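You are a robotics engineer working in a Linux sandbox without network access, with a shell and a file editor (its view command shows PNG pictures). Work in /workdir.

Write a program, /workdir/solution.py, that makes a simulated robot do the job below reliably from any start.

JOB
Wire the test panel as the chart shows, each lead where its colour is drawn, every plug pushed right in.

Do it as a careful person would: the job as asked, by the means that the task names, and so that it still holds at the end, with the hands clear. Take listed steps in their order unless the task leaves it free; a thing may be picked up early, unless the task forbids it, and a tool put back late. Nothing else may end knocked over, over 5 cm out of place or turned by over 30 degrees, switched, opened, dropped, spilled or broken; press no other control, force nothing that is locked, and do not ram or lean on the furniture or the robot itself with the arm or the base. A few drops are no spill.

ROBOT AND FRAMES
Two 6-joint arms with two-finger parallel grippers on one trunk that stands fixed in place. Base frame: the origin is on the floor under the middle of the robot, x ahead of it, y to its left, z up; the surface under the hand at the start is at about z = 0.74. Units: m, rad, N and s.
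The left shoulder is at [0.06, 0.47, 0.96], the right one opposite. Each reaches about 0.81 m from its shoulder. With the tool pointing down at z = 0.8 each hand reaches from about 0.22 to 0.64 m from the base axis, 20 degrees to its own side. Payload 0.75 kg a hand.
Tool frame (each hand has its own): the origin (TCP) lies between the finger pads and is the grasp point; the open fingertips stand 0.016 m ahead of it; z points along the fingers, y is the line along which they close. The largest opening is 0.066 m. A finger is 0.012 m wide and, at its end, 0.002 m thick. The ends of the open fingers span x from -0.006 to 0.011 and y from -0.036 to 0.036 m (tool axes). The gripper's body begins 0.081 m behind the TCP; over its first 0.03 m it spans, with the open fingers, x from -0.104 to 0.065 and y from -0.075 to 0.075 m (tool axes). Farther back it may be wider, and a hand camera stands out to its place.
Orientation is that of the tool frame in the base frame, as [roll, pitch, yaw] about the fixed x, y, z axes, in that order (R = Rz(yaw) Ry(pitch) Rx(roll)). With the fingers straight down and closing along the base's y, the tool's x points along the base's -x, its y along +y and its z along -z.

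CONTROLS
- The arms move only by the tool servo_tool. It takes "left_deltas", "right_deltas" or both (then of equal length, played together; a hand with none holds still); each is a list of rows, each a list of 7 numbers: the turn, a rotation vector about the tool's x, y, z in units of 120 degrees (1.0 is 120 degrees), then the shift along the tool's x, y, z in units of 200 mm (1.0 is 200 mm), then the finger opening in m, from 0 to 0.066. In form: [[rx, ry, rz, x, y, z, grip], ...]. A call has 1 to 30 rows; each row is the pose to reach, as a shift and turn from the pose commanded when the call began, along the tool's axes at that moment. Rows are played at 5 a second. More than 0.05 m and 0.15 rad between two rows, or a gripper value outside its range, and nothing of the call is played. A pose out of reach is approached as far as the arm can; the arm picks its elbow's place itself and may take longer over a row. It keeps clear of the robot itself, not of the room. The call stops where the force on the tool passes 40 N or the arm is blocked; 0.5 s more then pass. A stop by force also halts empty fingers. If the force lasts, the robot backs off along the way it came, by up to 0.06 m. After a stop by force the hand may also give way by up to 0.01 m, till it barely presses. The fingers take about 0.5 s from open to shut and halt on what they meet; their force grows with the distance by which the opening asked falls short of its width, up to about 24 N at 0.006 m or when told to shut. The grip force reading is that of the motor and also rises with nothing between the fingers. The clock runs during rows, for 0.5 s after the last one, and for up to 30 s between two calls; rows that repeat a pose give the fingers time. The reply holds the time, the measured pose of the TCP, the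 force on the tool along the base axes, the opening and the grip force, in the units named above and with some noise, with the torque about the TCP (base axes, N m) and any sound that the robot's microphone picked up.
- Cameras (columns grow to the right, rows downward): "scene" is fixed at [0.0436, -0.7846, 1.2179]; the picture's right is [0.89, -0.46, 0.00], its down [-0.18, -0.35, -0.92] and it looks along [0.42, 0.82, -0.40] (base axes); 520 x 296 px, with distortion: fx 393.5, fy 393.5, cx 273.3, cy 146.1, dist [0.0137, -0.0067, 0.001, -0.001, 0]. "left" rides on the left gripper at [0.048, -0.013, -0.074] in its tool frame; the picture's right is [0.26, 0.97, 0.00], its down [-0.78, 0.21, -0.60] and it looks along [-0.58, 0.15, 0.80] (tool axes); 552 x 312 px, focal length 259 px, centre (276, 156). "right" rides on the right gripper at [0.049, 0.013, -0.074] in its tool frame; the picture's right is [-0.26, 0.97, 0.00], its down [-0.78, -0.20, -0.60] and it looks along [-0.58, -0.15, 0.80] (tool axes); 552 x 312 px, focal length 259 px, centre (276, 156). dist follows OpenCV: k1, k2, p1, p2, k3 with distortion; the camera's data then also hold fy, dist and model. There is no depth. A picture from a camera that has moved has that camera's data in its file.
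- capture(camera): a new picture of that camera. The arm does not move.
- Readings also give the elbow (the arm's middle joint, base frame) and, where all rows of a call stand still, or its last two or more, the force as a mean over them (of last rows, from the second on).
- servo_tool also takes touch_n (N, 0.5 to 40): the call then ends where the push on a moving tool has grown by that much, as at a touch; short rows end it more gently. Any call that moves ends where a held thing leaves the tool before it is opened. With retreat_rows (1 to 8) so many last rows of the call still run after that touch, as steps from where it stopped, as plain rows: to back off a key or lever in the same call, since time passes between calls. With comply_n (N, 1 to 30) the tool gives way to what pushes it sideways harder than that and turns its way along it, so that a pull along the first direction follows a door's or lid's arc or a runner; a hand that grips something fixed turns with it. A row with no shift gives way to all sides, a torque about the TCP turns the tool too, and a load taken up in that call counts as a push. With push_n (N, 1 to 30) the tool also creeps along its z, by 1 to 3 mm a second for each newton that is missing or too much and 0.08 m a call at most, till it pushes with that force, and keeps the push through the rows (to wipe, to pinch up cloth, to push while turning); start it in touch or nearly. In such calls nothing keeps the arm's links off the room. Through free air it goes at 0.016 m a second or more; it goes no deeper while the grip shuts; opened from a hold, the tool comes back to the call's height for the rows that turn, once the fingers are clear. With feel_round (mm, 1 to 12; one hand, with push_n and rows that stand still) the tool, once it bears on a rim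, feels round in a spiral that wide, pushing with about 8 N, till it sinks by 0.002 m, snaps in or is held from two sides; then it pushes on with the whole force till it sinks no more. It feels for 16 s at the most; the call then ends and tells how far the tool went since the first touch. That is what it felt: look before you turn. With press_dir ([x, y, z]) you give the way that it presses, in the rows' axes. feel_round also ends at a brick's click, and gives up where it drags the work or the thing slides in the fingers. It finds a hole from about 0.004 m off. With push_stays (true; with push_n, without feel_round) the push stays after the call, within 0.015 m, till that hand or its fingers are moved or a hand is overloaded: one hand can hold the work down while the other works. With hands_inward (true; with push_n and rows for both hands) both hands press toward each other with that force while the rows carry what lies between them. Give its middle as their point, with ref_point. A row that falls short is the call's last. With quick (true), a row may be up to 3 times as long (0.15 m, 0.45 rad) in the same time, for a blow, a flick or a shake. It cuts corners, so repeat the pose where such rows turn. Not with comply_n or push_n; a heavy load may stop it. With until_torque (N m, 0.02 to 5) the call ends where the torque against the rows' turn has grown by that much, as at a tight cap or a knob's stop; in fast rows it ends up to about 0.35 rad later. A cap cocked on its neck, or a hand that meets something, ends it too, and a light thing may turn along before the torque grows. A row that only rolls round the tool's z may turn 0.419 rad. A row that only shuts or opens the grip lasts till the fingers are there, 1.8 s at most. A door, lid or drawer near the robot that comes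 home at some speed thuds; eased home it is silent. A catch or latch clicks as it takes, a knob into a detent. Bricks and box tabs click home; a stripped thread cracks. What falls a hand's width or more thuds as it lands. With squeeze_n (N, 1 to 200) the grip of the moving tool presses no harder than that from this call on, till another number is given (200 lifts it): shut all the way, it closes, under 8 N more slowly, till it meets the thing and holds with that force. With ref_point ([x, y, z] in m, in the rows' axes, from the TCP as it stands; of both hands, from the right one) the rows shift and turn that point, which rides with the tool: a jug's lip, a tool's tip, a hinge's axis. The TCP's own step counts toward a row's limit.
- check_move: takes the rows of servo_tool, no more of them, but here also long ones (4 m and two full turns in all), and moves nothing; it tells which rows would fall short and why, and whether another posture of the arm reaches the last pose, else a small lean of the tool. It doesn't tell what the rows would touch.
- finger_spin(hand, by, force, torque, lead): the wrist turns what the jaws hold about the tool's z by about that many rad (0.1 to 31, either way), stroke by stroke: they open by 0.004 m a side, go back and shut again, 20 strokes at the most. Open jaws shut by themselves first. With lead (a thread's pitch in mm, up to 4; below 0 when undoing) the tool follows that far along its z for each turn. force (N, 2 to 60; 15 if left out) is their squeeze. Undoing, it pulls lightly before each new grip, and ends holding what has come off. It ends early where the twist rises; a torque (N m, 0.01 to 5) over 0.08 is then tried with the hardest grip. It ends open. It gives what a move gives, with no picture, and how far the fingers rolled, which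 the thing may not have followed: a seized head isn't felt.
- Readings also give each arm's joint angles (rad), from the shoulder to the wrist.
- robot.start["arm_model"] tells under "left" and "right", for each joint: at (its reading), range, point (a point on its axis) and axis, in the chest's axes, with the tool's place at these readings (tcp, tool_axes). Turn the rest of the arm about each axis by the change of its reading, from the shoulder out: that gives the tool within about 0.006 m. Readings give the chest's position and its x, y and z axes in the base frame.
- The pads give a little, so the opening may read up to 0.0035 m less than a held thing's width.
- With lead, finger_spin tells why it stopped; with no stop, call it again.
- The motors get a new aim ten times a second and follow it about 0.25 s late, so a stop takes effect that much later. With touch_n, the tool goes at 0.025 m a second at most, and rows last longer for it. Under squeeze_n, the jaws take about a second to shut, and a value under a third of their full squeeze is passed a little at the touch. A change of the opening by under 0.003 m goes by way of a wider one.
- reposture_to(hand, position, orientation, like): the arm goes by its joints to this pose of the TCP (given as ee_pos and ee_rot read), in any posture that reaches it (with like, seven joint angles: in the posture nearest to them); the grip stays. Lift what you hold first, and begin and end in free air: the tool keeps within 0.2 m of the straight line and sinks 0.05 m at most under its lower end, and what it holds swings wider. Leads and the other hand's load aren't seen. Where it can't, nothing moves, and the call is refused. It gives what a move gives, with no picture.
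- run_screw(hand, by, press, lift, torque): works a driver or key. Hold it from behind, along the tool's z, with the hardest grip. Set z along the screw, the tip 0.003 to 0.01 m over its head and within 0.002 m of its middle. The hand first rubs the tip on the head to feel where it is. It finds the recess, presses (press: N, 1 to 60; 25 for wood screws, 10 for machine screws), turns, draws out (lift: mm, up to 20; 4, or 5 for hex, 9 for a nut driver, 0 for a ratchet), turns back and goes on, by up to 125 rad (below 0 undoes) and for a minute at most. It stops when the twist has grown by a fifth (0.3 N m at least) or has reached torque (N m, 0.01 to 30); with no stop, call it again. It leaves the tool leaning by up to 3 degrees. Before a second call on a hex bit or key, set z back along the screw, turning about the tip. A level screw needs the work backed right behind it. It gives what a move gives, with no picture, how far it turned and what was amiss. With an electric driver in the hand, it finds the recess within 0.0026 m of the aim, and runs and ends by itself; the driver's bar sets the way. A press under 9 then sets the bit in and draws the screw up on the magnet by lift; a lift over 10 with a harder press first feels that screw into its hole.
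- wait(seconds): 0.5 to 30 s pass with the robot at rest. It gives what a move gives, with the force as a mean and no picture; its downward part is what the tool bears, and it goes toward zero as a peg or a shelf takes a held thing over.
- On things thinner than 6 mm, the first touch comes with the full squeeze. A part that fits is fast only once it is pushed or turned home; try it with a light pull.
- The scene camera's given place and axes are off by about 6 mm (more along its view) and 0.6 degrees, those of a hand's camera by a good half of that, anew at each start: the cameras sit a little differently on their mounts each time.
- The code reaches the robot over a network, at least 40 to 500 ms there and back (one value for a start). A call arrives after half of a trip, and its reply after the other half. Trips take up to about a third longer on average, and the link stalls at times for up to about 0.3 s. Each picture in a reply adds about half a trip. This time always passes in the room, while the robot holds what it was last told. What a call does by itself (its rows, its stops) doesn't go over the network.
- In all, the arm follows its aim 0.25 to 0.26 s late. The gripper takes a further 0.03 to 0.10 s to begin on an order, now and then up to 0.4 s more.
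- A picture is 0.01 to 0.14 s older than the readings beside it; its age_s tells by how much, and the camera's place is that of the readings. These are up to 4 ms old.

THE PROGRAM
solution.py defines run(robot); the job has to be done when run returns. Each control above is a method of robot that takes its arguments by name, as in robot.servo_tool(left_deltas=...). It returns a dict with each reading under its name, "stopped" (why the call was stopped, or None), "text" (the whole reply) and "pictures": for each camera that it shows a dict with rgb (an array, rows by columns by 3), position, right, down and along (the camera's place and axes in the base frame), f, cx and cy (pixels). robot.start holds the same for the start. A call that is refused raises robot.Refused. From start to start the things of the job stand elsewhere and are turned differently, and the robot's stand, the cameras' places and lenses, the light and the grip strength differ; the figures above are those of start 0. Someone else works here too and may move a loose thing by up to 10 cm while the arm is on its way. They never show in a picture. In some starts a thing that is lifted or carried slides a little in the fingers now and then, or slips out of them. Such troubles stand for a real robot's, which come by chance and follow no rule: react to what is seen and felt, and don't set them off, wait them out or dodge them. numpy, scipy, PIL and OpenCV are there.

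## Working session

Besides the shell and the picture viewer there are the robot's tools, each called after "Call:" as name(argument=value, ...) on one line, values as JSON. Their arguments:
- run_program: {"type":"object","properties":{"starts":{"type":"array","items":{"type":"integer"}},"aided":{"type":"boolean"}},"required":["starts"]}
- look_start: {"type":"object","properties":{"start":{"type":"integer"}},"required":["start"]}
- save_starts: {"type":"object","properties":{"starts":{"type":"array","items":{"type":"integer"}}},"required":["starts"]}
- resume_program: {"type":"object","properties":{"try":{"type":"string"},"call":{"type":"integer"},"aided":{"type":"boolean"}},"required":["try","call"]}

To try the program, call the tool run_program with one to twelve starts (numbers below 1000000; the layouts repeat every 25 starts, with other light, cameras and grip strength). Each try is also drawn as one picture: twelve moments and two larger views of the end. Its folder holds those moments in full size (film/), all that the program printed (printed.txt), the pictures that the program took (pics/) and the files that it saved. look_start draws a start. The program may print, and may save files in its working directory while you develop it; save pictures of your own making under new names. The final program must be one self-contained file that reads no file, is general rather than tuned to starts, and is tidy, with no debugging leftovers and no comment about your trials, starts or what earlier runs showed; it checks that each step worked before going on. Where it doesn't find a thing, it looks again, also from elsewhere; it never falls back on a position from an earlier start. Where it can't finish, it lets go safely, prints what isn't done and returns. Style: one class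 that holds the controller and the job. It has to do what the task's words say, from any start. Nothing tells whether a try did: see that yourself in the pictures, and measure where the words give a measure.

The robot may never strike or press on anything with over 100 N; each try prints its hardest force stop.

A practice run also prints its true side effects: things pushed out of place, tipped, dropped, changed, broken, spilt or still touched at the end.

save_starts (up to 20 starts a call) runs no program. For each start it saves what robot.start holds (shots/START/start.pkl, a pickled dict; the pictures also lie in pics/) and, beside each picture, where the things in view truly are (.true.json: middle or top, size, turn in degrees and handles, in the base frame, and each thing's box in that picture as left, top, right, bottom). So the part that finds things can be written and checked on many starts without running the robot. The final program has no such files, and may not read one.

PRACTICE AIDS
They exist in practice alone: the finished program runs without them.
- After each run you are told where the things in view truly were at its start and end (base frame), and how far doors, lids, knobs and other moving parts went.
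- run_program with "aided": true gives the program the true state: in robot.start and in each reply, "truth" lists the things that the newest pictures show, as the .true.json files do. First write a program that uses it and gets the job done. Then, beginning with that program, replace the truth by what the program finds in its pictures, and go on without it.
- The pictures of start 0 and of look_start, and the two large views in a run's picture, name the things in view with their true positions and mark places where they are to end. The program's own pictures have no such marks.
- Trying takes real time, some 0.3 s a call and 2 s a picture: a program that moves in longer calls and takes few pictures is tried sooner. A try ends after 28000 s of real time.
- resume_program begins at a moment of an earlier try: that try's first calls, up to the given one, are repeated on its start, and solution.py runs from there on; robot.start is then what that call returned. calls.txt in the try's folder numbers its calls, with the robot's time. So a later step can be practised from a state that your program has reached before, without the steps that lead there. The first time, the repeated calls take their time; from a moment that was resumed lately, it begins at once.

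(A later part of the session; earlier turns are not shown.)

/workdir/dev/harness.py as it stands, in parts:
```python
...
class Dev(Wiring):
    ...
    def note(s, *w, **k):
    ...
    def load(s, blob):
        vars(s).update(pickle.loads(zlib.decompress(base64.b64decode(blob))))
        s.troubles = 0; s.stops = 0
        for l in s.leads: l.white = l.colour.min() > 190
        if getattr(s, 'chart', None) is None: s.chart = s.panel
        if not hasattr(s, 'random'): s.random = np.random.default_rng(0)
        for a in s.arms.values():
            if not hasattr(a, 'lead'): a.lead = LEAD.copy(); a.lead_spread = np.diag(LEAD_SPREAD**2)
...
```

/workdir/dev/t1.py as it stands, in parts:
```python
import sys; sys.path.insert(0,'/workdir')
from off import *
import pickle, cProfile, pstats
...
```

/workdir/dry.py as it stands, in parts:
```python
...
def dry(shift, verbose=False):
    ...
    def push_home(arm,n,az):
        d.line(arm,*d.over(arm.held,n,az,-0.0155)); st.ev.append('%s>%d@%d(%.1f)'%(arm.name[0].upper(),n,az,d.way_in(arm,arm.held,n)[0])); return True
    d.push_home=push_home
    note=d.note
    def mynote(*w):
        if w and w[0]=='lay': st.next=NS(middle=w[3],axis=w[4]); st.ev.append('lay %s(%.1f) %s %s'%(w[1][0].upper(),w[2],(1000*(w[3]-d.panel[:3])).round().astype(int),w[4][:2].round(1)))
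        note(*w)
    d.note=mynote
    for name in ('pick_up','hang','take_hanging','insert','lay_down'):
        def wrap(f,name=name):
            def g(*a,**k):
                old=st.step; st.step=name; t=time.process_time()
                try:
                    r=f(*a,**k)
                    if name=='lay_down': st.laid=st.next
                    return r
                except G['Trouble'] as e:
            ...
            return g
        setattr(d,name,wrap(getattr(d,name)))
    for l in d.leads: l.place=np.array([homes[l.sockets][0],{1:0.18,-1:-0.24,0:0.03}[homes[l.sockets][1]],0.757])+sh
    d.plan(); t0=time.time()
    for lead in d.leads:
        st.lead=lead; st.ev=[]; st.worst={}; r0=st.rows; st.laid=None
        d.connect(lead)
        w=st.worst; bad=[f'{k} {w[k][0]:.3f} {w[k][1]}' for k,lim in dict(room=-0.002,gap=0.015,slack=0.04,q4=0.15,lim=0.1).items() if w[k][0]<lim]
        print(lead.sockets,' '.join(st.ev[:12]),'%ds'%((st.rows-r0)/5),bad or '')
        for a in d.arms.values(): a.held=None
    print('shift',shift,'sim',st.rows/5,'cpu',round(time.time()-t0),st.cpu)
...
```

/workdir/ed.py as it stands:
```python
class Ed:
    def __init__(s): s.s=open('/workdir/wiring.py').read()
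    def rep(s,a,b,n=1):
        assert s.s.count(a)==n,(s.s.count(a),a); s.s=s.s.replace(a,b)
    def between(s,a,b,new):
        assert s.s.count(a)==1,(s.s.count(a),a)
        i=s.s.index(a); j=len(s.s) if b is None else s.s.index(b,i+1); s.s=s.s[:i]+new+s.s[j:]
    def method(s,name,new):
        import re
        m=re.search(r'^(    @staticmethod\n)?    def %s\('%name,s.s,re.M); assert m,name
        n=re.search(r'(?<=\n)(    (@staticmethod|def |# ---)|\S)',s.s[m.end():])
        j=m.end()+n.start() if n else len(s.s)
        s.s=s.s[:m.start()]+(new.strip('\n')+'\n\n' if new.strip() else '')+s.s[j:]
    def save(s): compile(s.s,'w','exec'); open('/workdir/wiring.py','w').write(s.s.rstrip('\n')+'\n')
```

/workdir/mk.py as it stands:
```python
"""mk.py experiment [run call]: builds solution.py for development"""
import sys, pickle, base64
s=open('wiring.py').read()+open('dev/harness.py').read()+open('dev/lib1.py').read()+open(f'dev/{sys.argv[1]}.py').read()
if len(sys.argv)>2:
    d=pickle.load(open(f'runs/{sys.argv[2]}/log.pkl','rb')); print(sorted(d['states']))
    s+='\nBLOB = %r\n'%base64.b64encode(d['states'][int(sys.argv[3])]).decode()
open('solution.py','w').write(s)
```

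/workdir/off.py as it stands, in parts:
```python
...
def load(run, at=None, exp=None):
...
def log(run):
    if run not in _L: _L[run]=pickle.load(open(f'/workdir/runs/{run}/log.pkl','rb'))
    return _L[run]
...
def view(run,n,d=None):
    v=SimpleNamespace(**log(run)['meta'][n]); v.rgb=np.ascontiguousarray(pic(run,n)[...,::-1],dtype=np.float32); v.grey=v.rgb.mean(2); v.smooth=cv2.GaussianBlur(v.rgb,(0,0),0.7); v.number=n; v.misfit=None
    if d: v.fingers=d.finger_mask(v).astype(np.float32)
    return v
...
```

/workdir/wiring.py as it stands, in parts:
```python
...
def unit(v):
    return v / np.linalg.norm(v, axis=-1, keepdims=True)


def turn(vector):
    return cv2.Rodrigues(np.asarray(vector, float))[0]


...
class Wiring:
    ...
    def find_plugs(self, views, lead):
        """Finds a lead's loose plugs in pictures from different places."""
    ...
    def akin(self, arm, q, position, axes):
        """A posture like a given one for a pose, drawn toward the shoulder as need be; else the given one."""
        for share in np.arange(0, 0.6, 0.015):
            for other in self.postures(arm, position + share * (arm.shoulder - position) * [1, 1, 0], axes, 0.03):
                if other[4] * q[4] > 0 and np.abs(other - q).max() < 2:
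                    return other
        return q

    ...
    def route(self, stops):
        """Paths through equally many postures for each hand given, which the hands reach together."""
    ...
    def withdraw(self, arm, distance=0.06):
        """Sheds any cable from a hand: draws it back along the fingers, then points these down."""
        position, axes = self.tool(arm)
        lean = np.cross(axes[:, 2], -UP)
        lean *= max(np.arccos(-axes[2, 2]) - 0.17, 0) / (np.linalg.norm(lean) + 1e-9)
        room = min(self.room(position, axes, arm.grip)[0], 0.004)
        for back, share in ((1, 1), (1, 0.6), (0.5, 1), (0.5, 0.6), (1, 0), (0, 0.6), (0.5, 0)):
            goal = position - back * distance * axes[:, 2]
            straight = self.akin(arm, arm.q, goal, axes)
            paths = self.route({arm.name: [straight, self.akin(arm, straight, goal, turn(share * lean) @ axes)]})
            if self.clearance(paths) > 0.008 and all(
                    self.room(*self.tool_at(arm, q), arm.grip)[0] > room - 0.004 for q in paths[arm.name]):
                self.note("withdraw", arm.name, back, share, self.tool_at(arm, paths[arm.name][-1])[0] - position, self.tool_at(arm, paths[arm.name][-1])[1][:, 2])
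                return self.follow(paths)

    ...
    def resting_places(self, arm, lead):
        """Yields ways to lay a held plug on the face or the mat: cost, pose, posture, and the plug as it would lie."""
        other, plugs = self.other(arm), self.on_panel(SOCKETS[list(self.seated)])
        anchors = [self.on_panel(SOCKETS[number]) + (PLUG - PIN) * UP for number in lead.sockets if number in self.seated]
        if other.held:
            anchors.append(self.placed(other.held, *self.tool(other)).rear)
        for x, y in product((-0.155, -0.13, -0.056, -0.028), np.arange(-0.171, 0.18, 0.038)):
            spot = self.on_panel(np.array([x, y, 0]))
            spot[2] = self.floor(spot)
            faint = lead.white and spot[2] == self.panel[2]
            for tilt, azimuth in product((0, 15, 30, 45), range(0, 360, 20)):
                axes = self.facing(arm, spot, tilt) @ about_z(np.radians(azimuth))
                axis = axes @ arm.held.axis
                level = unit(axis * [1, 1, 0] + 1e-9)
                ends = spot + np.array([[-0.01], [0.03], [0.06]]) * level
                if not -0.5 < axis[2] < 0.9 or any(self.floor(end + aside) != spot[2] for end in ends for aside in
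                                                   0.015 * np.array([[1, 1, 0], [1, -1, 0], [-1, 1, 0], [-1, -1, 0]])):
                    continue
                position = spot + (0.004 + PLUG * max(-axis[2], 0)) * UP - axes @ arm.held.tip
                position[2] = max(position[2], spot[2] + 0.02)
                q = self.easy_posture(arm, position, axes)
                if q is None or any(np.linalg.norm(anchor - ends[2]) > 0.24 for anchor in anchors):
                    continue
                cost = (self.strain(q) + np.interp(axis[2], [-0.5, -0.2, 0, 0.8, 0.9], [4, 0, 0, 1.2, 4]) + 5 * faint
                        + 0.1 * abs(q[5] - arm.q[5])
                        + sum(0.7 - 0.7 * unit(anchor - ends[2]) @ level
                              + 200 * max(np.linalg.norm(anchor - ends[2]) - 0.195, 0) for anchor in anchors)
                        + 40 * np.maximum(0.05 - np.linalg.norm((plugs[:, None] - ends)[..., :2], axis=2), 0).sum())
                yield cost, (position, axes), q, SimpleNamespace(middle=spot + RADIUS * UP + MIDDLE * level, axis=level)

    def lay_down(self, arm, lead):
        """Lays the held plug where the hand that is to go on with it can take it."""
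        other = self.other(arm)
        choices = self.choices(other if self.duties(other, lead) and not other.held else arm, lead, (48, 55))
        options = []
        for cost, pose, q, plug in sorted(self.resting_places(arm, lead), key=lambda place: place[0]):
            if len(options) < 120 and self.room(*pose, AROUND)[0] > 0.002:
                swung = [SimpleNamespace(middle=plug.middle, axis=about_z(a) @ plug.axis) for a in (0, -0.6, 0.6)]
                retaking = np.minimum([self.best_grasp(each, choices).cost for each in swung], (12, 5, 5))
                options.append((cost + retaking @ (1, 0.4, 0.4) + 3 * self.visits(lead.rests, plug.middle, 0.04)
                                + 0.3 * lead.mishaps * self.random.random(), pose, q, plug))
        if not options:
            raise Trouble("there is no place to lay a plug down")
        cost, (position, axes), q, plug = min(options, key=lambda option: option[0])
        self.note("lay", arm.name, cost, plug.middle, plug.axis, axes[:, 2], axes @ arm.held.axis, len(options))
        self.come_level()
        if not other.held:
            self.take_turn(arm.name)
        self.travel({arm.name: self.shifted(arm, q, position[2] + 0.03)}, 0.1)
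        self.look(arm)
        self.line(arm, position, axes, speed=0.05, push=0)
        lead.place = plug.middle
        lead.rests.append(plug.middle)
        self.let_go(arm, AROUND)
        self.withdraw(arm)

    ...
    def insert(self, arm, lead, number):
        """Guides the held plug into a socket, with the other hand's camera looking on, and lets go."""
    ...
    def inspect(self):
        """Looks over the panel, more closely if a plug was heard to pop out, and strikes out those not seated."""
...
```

```bash
cd /workdir; sed -i "s/        s.troubles = 0; s.stops = 0/        s.troubles = 0\n        for a in s.arms.values(): a.stops = 0/" dev/harness.py; python - <<'E'
s=open('dry.py').read()
s=s.replace("        note(*w)\n","        if w and w[0]=='withdraw': st.ev.append('w' if w[2:4]==(1,1) and np.linalg.norm(w[4])<0.07 and w[5][2]<-0.97 else 'W%s,%s,%d,%.2f'%(w[2],w[3],1000*np.linalg.norm(w[4]),w[5][2]))\n        note(*w)\n").replace("'insert','lay_down')","'insert','lay_down','withdraw')").replace("st.ev[:12]","st.ev[:16]")
open('dry.py','w').write(s)
E
(python dry.py 1 3 > /tmp/d1.txt 2>&1 &  python dry.py 4 7 > /tmp/d2.txt 2>&1; wait); cat /tmp/d1.txt /tmp/d2.txt | cut -c1-250
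```

```text
(3, 4) L48(0.4) hang[ 0 -4 -3] R50(0.9) L>3@-25(0.2) w R>4@15(0.4) w 73s 
(1, 2) R48(0.9) hang[ 0  4 -3] L45(0.9) L>1@-15(0.3) w R>2@20(0.7) w 78s 
(0, 6) R48(0.4) hang[ 0  4 -3] L45(1.2) L>0@-10(0.6) w R>6@30(0.2) w 73s 
(5, 12) R48(1.0) hang[ 0  4 -3] L50(1.0) R>5@10(0.7) w L>12@-40(0.4) W1,1,92,-0.99 80s 
(7, 16) L48(1.0) hang[ 0 -4 -3] R45(0.9) L>7@-15(0.7) w R>16@20(0.4) w 75s 
(11, 14) R48(0.5) hang[ 0  4 -3] L40(1.6) L>11@-55(0.7) w R>14@30(0.2) w 72s 
(8, 17) L48(1.6) hang[ 0 -4 -3] R50(1.2) L>8@5(1.3) w R>17@30(0.6) w 77s ['slack 0.035 insert']
(10, 13) R48(0.9) hang[ 0  4 -3] L45(1.3) L>10@-30(0.6) w R>13@30(0.6) w 73s 
(9, 15) L48(1.5) hang[ 0 -4 -3] R45(0.9) L>9@-5(1.3) w R>15@25(0.3) w 75s 
shift (0, 0) sim 680.2 cpu 50 {'pick_up': 1.1, 'hang': 0.2, 'take_hanging': 3.0, 'withdraw': 0.1, 'insert': 1.1}
(0, 6) R48(7.2) hang[ 0  4 -3] L50(1.1) L>0@-5(0.5) w lay R(4.1) [-46 -68   6] [0.3 1. ] w L48(1.3) L>6@-10(0.5) w 104s ['room -0.002 pick_up']
(1, 2) R48(0.4) hang[ 0  4 -3] L50(1.9) L>1@5(1.4) w R>2@35(0.2) W1,1,82,-0.99 78s 
(3, 4) L48(0.9) hang[ 0 -4 -3] R50(0.8) L>3@-15(0.7) w R>4@20(0.3) w 73s 
(5, 12) L48(0.4) hang[ 0 -4 -3] R45(1.1) R>5@20(0.5) w L>12@-25(0.2) w 67s 
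(11, 14) R48(0.9) hang[ 0  4 -3] L50(1.0) R>11@20(0.7) w L>14@-30(0.4) w 77s 
(10, 13) R48(1.0) hang[ 0  4 -3] L50(1.2) R>10@20(0.7) w L>13@-30(0.6) W1,1,60,-0.64 75s 
(7, 16) L48(0.5) hang[ 0 -4 -3] R45(1.8) R>7@60(1.2) W1,1,92,-0.99 L>16@-25(0.3) w 76s 
(8, 17) L48(0.9) hang[ 0 -4 -3] R50(1.2) R>8@30(0.7) W1,1,73,-0.99 L>17@-15(0.7) w 69s 
(9, 15) L48(0.6) hang[ 0 -4 -3] R50(1.8) R>9@10(1.3) w L>15@-20(0.4) w 72s 
shift (0, 0.1) sim 696.0 cpu 74 {'pick_up': 1.3, 'hang': 0.3, 'take_hanging': 3.3, 'withdraw': 0.1, 'insert': 1.6, 'lay_down': 16.7}
(3, 4) L48(7.2) hang[ 0 -4 -3] R50(0.9) R>3@10(0.4) w lay L(4.1) [-48 -76   6] [-0.7  0.7] W1,1,92,-0.99 R48(1.2) R>4@5(0.4) w 116s ['room -0.002 pick_up']
(5, 12) R48(0.8) hang[ 0  4 -3] L45(7.6) R>5@55(0.6) w lay L(4.4) [-47 -76   6] [-0.7  0.7] W1,1,92,-0.99 R48(1.2) R>12@10(0.5) w 118s ['room -0.002 pick_up']
(1, 2) R48(0.9) hang[ 0  4 -3] L50(0.8) L>1@-20(0.3) w R>2@15(0.7) w 70s 
(0, 6) R48(0.4) hang[ 0  4 -3] L50(1.1) L>0@-15(0.6) w R>6@25(0.2) w 71s 
(11, 14) R48(1.0) hang[ 0  4 -3] L50(0.9) R>11@10(0.8) w L>14@-25(0.3) w 77s 
(7, 16) L55(0.9) hang[ 0 -4 -3] R50(1.6) R>7@70(1.1) w L>16@-40(0.5) W1,1,93,-0.99 72s 
(8, 17) L48(1.7) hang[ 0 -4 -3] R50(1.2) L>8@-15(1.5) w R>17@25(0.7) W1,1,60,-0.64 76s 
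(10, 13) R48(1.6) hang[ 0  4 -3] L45(1.1) R>10@-5(1.4) w L>13@-20(0.5) w 78s 
(9, 15) L48(0.5) hang[ 0 -4 -3] R50(1.8) R>9@5(1.3) w L>15@-25(0.2) w 70s 
shift (0.05, -0.05) sim 751.2 cpu 76 {'pick_up': 1.3, 'hang': 0.3, 'take_hanging': 2.4, 'withdraw': 0.1, 'insert': 1.2, 'lay_down': 14.8}
(1, 2) R48(7.3) hang[ 0  4 -3] L45(0.9) L>1@-5(0.4) w lay R(4.1) [-51  75   6] [-0.7 -0.7] W1,1,91,-0.99 L48(1.2) L>2@-10(0.4) w 112s ['room -0.002 pick_up']
(0, 6) R48(7.2) hang[ 0  4 -3] L45(1.1) L>0@-60(0.6) w lay R(4.3) [-51  75   6] [-0.7 -0.7] W1,1,91,-0.99 L48(1.2) L>6@-5(0.5) w 118s ['room -0.002 pick_up']
(3, 4) L48(0.9) hang[ 0 -4 -3] R50(0.8) L>3@-10(0.7) w R>4@20(0.3) w 69s 
(5, 12) L48(0.4) hang[ 0 -4 -3] R50(1.1) R>5@15(0.6) w L>12@-25(0.2) w 65s ['lim 0.067 pick_up']
(7, 16) L48(1.0) hang[ 0 -4 -3] R50(0.8) L>7@-5(0.8) w R>16@25(0.3) w 72s 
(11, 14) R48(0.6) hang[ 0  4 -3] L50(1.7) L>11@-75(1.2) w R>14@50(0.4) W1,1,92,-0.99 69s 
(10, 13) R48(1.8) hang[ 0  4 -3] L50(1.3) R>10@20(1.5) w L>13@-20(0.7) w 76s 
(8, 17) L48(1.7) hang[ 0 -4 -3] R45(1.1) L>8@5(1.4) w R>17@20(0.5) w 75s 
(9, 15) L48(1.5) hang[ 0 -4 -3] R45(0.8) L>9@-5(1.3) w R>15@30(0.2) w 78s 
shift (0.05, 0.1) sim 738.2 cpu 88 {'pick_up': 1.7, 'hang': 0.3, 'take_hanging': 3.4, 'withdraw': 0.1, 'insert': 1.2, 'lay_down': 18.8}
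```

```bash
cd /workdir; python - <<'E'
from ed import Ed
e=Ed()
e.rep("if len(options) < 120 and","if len(options) < 90 and")
e.rep("retaking @ (1, 0.4, 0.4)","retaking @ (1, 0.25, 0.25)")
e.rep("sum(0.7 - 0.7 * unit(anchor - ends[2]) @ level","sum(1 - unit(anchor - ends[2]) @ level")
e.rep('''            straight = self.akin(arm, arm.q, goal, axes)
            paths = self.route({arm.name: [straight, self.akin(arm, straight, goal, turn(share * lean) @ axes)]})
''','''            stops = [self.akin(arm, arm.q, goal, turn(part * lean) @ axes) for part in (0, share)]
            self.note("stops", arm.q.round(2), stops[0].round(2), stops[1].round(2))
            paths = self.route({arm.name: [q for q in stops if q[4] > 0.2 and q is not arm.q] or [arm.q]})
''')
e.save()
s=open('dry.py').read()
s=s.replace("        note(*w)\n","        if w and w[0]=='stops' and (w[2][4]<0.3 or np.abs(w[3]-w[1]).max()>1.2 or np.abs(w[3]-w[1]).max()==0): print('   ',*w)\n        note(*w)\n")
open('/tmp/dry2.py','w').write("import sys; sys.path.insert(0,'/workdir')\n"+s)
E
(python /tmp/dry2.py 3 6 > /tmp/d1.txt 2>&1 &  python /tmp/dry2.py 4 7 > /tmp/d2.txt 2>&1; wait); cat /tmp/d1.txt /tmp/d2.txt | grep "lay \|W\|stops\|shift" | cut -c1-250
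```

```text
    stops [ 0.85  0.41  2.03 -1.69  0.51  2.08] [ 0.94  0.24  2.15 -1.53  0.58  1.97] [ 0.73  0.34  1.69 -0.18  0.95  0.59]
    stops [ 0.92  0.31  2.2  -1.74  0.49  2.15] [ 1.02  0.12  2.3  -1.51  0.56  1.97] [ 0.8   0.21  1.89 -0.18  0.89  0.58]
(0, 6) R48(7.2) hang[ 0  4 -3] L50(1.1) L>0@-5(0.5) w lay R(3.6) [-46 -68   6] [0.3 1. ] w L48(1.3) L>6@-10(0.5) w 104s ['room -0.002 pick_up']
(1, 2) R48(0.4) hang[ 0  4 -3] L50(1.9) L>1@5(1.4) w R>2@35(0.2) W1,1,82,-0.99 78s 
    stops [ 0.98  0.24  2.36 -2.33  0.41  2.52] [ 1.06  0.01  2.49 -2.02  0.39  2.26] [ 0.98  0.24  2.36 -2.33  0.41  2.52]
(11, 14) R48(0.9) hang[ 0  4 -3] L50(1.0) R>11@20(0.7) w L>14@-30(0.4) W1,1,60,-0.64 73s 
    stops [ 0.9   0.18  2.47 -2.55  0.41  2.68] [ 0.97 -0.08  2.6  -2.21  0.35  2.38] [ 0.9   0.18  2.47 -2.55  0.41  2.68]
(10, 13) R48(1.0) hang[ 0  4 -3] L50(1.2) R>10@20(0.7) w L>13@-30(0.6) W1,1,60,-0.64 77s 
(7, 16) L48(0.5) hang[ 0 -4 -3] R45(1.8) R>7@60(1.2) W1,1,92,-0.99 L>16@-25(0.3) w 76s 
(8, 17) L48(0.9) hang[ 0 -4 -3] R50(1.2) R>8@30(0.7) W1,1,73,-0.99 L>17@-15(0.7) w 69s 
    stops [ 1.17  0.41  2.01 -1.54  0.53  1.97] [ 1.26  0.24  2.11 -1.39  0.61  1.87] [ 1.05  0.34  1.69 -0.19  0.96  0.65]
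shift (0, 0.1) sim 694.4 cpu 66 {'pick_up': 1.3, 'hang': 0.2, 'take_hanging': 2.4, 'withdraw': 0.1, 'insert': 1.3, 'lay_down': 13.0}
    stops [ 0.9   0.46  1.91 -1.51  0.48  1.87] [ 0.98  0.29  2.03 -1.38  0.55  1.79] [ 0.81  0.42  1.56 -0.17  1.    0.57]
(0, 6) R48(7.2) hang[ 0  4 -3] L45(1.0) L>0@-5(0.4) w lay R(3.7) [-60 -30   6] [-0.2  1. ] w L48(1.2) L>6@-10(0.4) w 103s ['room -0.002 pick_up']
(1, 2) R48(0.4) hang[ 0  4 -3] L50(1.9) L>1@5(1.3) w R>2@30(0.1) W1,1,74,-0.99 76s 
(5, 12) R48(0.9) hang[ 0  4 -3] L50(0.7) R>5@15(0.6) w L>12@-30(0.1) W1,1,82,-0.99 79s 
    stops [ 0.97  0.35  2.15 -1.93  0.44  2.23] [ 1.05  0.16  2.28 -1.71  0.48  2.06] [ 0.87  0.27  1.8  -0.16  0.9   0.46]
(7, 16) L48(0.5) hang[ 0 -4 -3] R45(1.6) R>7@55(0.9) W1,1,83,-0.99 L>16@-25(0.2) w 70s 
shift (0.05, 0.05) sim 699.8 cpu 69 {'pick_up': 1.7, 'hang': 0.3, 'take_hanging': 2.9, 'withdraw': 0.1, 'insert': 1.3, 'lay_down': 14.3}
    stops [ 0.83  0.63  1.61 -1.3   0.55  1.73] [ 0.9   0.46  1.76 -1.26  0.61  1.73] [ 0.74  0.65  1.17 -0.09  1.22  0.61]
(3, 4) L48(7.2) hang[ 0 -4 -3] R50(0.9) R>3@10(0.4) w lay L(4.1) [-64  66   6] [-0.2 -1. ] w R48(1.3) R>4@5(0.4) w 105s ['room -0.002 pick_up']
    stops [ 0.32  0.49  1.85  1.44  0.5  -1.87] [ 0.25  0.32  1.98  1.33  0.56 -1.79] [ 0.41  0.47  1.47  0.11  1.09 -0.58]
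    stops [ 0.75  0.38  2.07 -1.67  0.47  2.11] [ 0.83  0.19  2.19 -1.47  0.52  1.95] [ 0.66  0.32  1.72 -0.09  0.99  0.55]
(5, 12) R48(0.8) hang[ 0  4 -3] L45(7.6) R>5@55(0.6) w lay L(4.4) [-35  66   6] [-0.2 -1. ] w R48(1.3) R>12@10(0.5) w 112s ['room -0.002 pick_up']
    stops [ 0.83  0.44  1.96 -1.51  0.52  1.99] [ 0.9   0.26  2.08 -1.36  0.58  1.88] [ 0.73  0.39  1.61 -0.1   1.04  0.62]
    stops [ 1.12  0.6   1.68 -1.43  0.47  1.72] [ 1.19  0.42  1.83 -1.37  0.53  1.7 ] [ 1.03  0.6   1.26 -0.16  1.12  0.52]
(7, 16) L55(0.9) hang[ 0 -4 -3] R50(1.6) R>7@70(1.1) w L>16@-40(0.5) W1,1,93,-0.99 72s 
    stops [ 0.75  0.25  2.33 -2.41  0.42  2.67] [ 0.81  0.02  2.47 -2.12  0.38  2.41] [ 0.75  0.25  2.33 -2.41  0.42  2.67]
(8, 17) L48(1.7) hang[ 0 -4 -3] R50(1.2) L>8@-15(1.5) w R>17@25(0.7) W1,1,60,-0.64 76s 
shift (0.05, -0.05) sim 734.2 cpu 73 {'pick_up': 1.3, 'hang': 0.2, 'take_hanging': 2.5, 'withdraw': 0.1, 'insert': 1.2, 'lay_down': 10.5}
(1, 2) R48(7.3) hang[ 0  4 -3] L45(0.9) L>1@-5(0.4) w lay R(3.8) [-60 -68   6] [-0.2  1. ] w L48(1.3) L>2@-10(0.4) w 101s ['room -0.002 pick_up']
    stops [ 0.85  0.4   2.03 -1.59  0.5   1.99] [ 0.94  0.22  2.14 -1.43  0.57  1.87] [ 0.74  0.34  1.7  -0.18  0.95  0.6 ]
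(0, 6) R48(7.2) hang[ 0  4 -3] L45(1.1) L>0@-60(0.6) w lay R(4.3) [-60 -68   6] [-0.2  1. ] w L48(1.3) L>6@-5(0.5) w 107s ['room -0.002 pick_up']
    stops [ 0.91  0.47  1.91 -1.46  0.55  1.88] [ 1.    0.3   2.01 -1.33  0.62  1.81] [ 0.8   0.41  1.58 -0.18  1.01  0.66]
    stops [ 1.06  0.58  1.7  -1.39  0.52  1.82] [ 1.13  0.41  1.85 -1.32  0.58  1.79] [ 0.98  0.59  1.29 -0.09  1.17  0.59]
(11, 14) R48(0.6) hang[ 0  4 -3] L50(1.7) L>11@-75(1.2) w R>14@50(0.4) W1,1,92,-0.99 69s 
    stops [ 0.87  0.27  2.3  -2.19  0.42  2.43] [ 0.95  0.05  2.43 -1.91  0.42  2.19] [ 0.87  0.27  2.3  -2.19  0.42  2.43]
(10, 13) R48(1.8) hang[ 0  4 -3] L50(1.3) R>10@20(1.5) w L>13@-20(0.7) W1,1,60,-0.64 73s 
shift (0.05, 0.1) sim 717.4 cpu 77 {'pick_up': 1.1, 'hang': 0.2, 'take_hanging': 2.7, 'withdraw': 0.1, 'insert': 1.2, 'lay_down': 12.8}
```

```bash
cd /workdir; python - <<'E'
from ed import Ed
e=Ed()
e.rep("np.abs(other - q).max() < 2:","np.abs(other - q).max() < 2.6:")
e.rep('''            self.note("stops", arm.q.round(2), stops[0].round(2), stops[1].round(2))\n''','')
e.save()
E
python dry.py 3 | grep "W\|shift\|\[.[a-z]" | cut -c1-200; cp wiring.py dev/wiring_042.py; python mk.py job; python - <<'E'
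import sys; sys.path.insert(0,'/workdir')
from off import *
# the new inspection and search on logged pictures
for run,at,n in (('041_start14',None,826),('041_start23',None,721),('041_start9',None,953)):
    L=log(run); at=max(k for k in L['states'] if k<n); d,G=load(run,at)
    vs=[view(run,k,d) for k in sorted(L['meta']) if at<k<=n][-4:]
    for v in vs: v.arm=d.arms[v.arm.name]
    it=iter([vs[:2],vs[2:]]); d.views_of=lambda p: iter(next(it)); d.quiet=True
    for l in d.leads:
        for k in l.sockets: d.seated.setdefault(k,l)
    d.snaps=18; d.inspect(); print(run,'struck',set(range(18))-set(d.seated))
run='041_start14'; L=log(run); d,G=load(run,max(k for k in L['states'] if k<150))
for ns,socks in (((157,159),(0,6)),):
    lead=next(l for l in d.leads if l.sockets==socks); print([(p.middle.round(3),round(p.merit,2)) for p in d.find_plugs([view(run,k,d) for k in ns],lead)])
E
```

```text
(0, 6) R48(7.2) hang[ 0  4 -3] L50(1.1) L>0@-5(0.5) w lay R(3.6) [-46 -68   6] [0.3 1. ] w L48(1.3) L>6@-10(0.5) w 104s ['room -0.002 pick_up']
(1, 2) R48(0.4) hang[ 0  4 -3] L50(1.9) L>1@5(1.4) w R>2@35(0.2) W1,1,82,-0.99 78s 
(7, 16) L48(0.5) hang[ 0 -4 -3] R45(1.8) R>7@60(1.2) W1,1,92,-0.99 L>16@-25(0.3) w 73s 
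(8, 17) L48(0.9) hang[ 0 -4 -3] R50(1.2) R>8@30(0.7) W1,1,73,-0.99 L>17@-15(0.7) w 69s 
shift (0, 0.1) sim 697.0 cpu 75 {'pick_up': 1.8, 'hang': 0.3, 'take_hanging': 3.2, 'withdraw': 0.2, 'insert': 2.0, 'lay_down': 15.0}
041_start14 struck {6}
041_start23 struck set()
041_start9 struck {16}
[(array([0.655, 0.284, 0.791]), np.float64(0.3)), (array([0.656, 0.266, 0.795]), np.float64(0.28)), (array([0.603, 0.188, 0.737]), np.float64(0.28)), (array([0.591, 0.2  , 0.755]), np.float64(0.25)), (array([0.547, 0.185, 0.795]), np.float64(0.24)), (array([0.576, 0.531, 0.739]), np.float64(0.19))]
```

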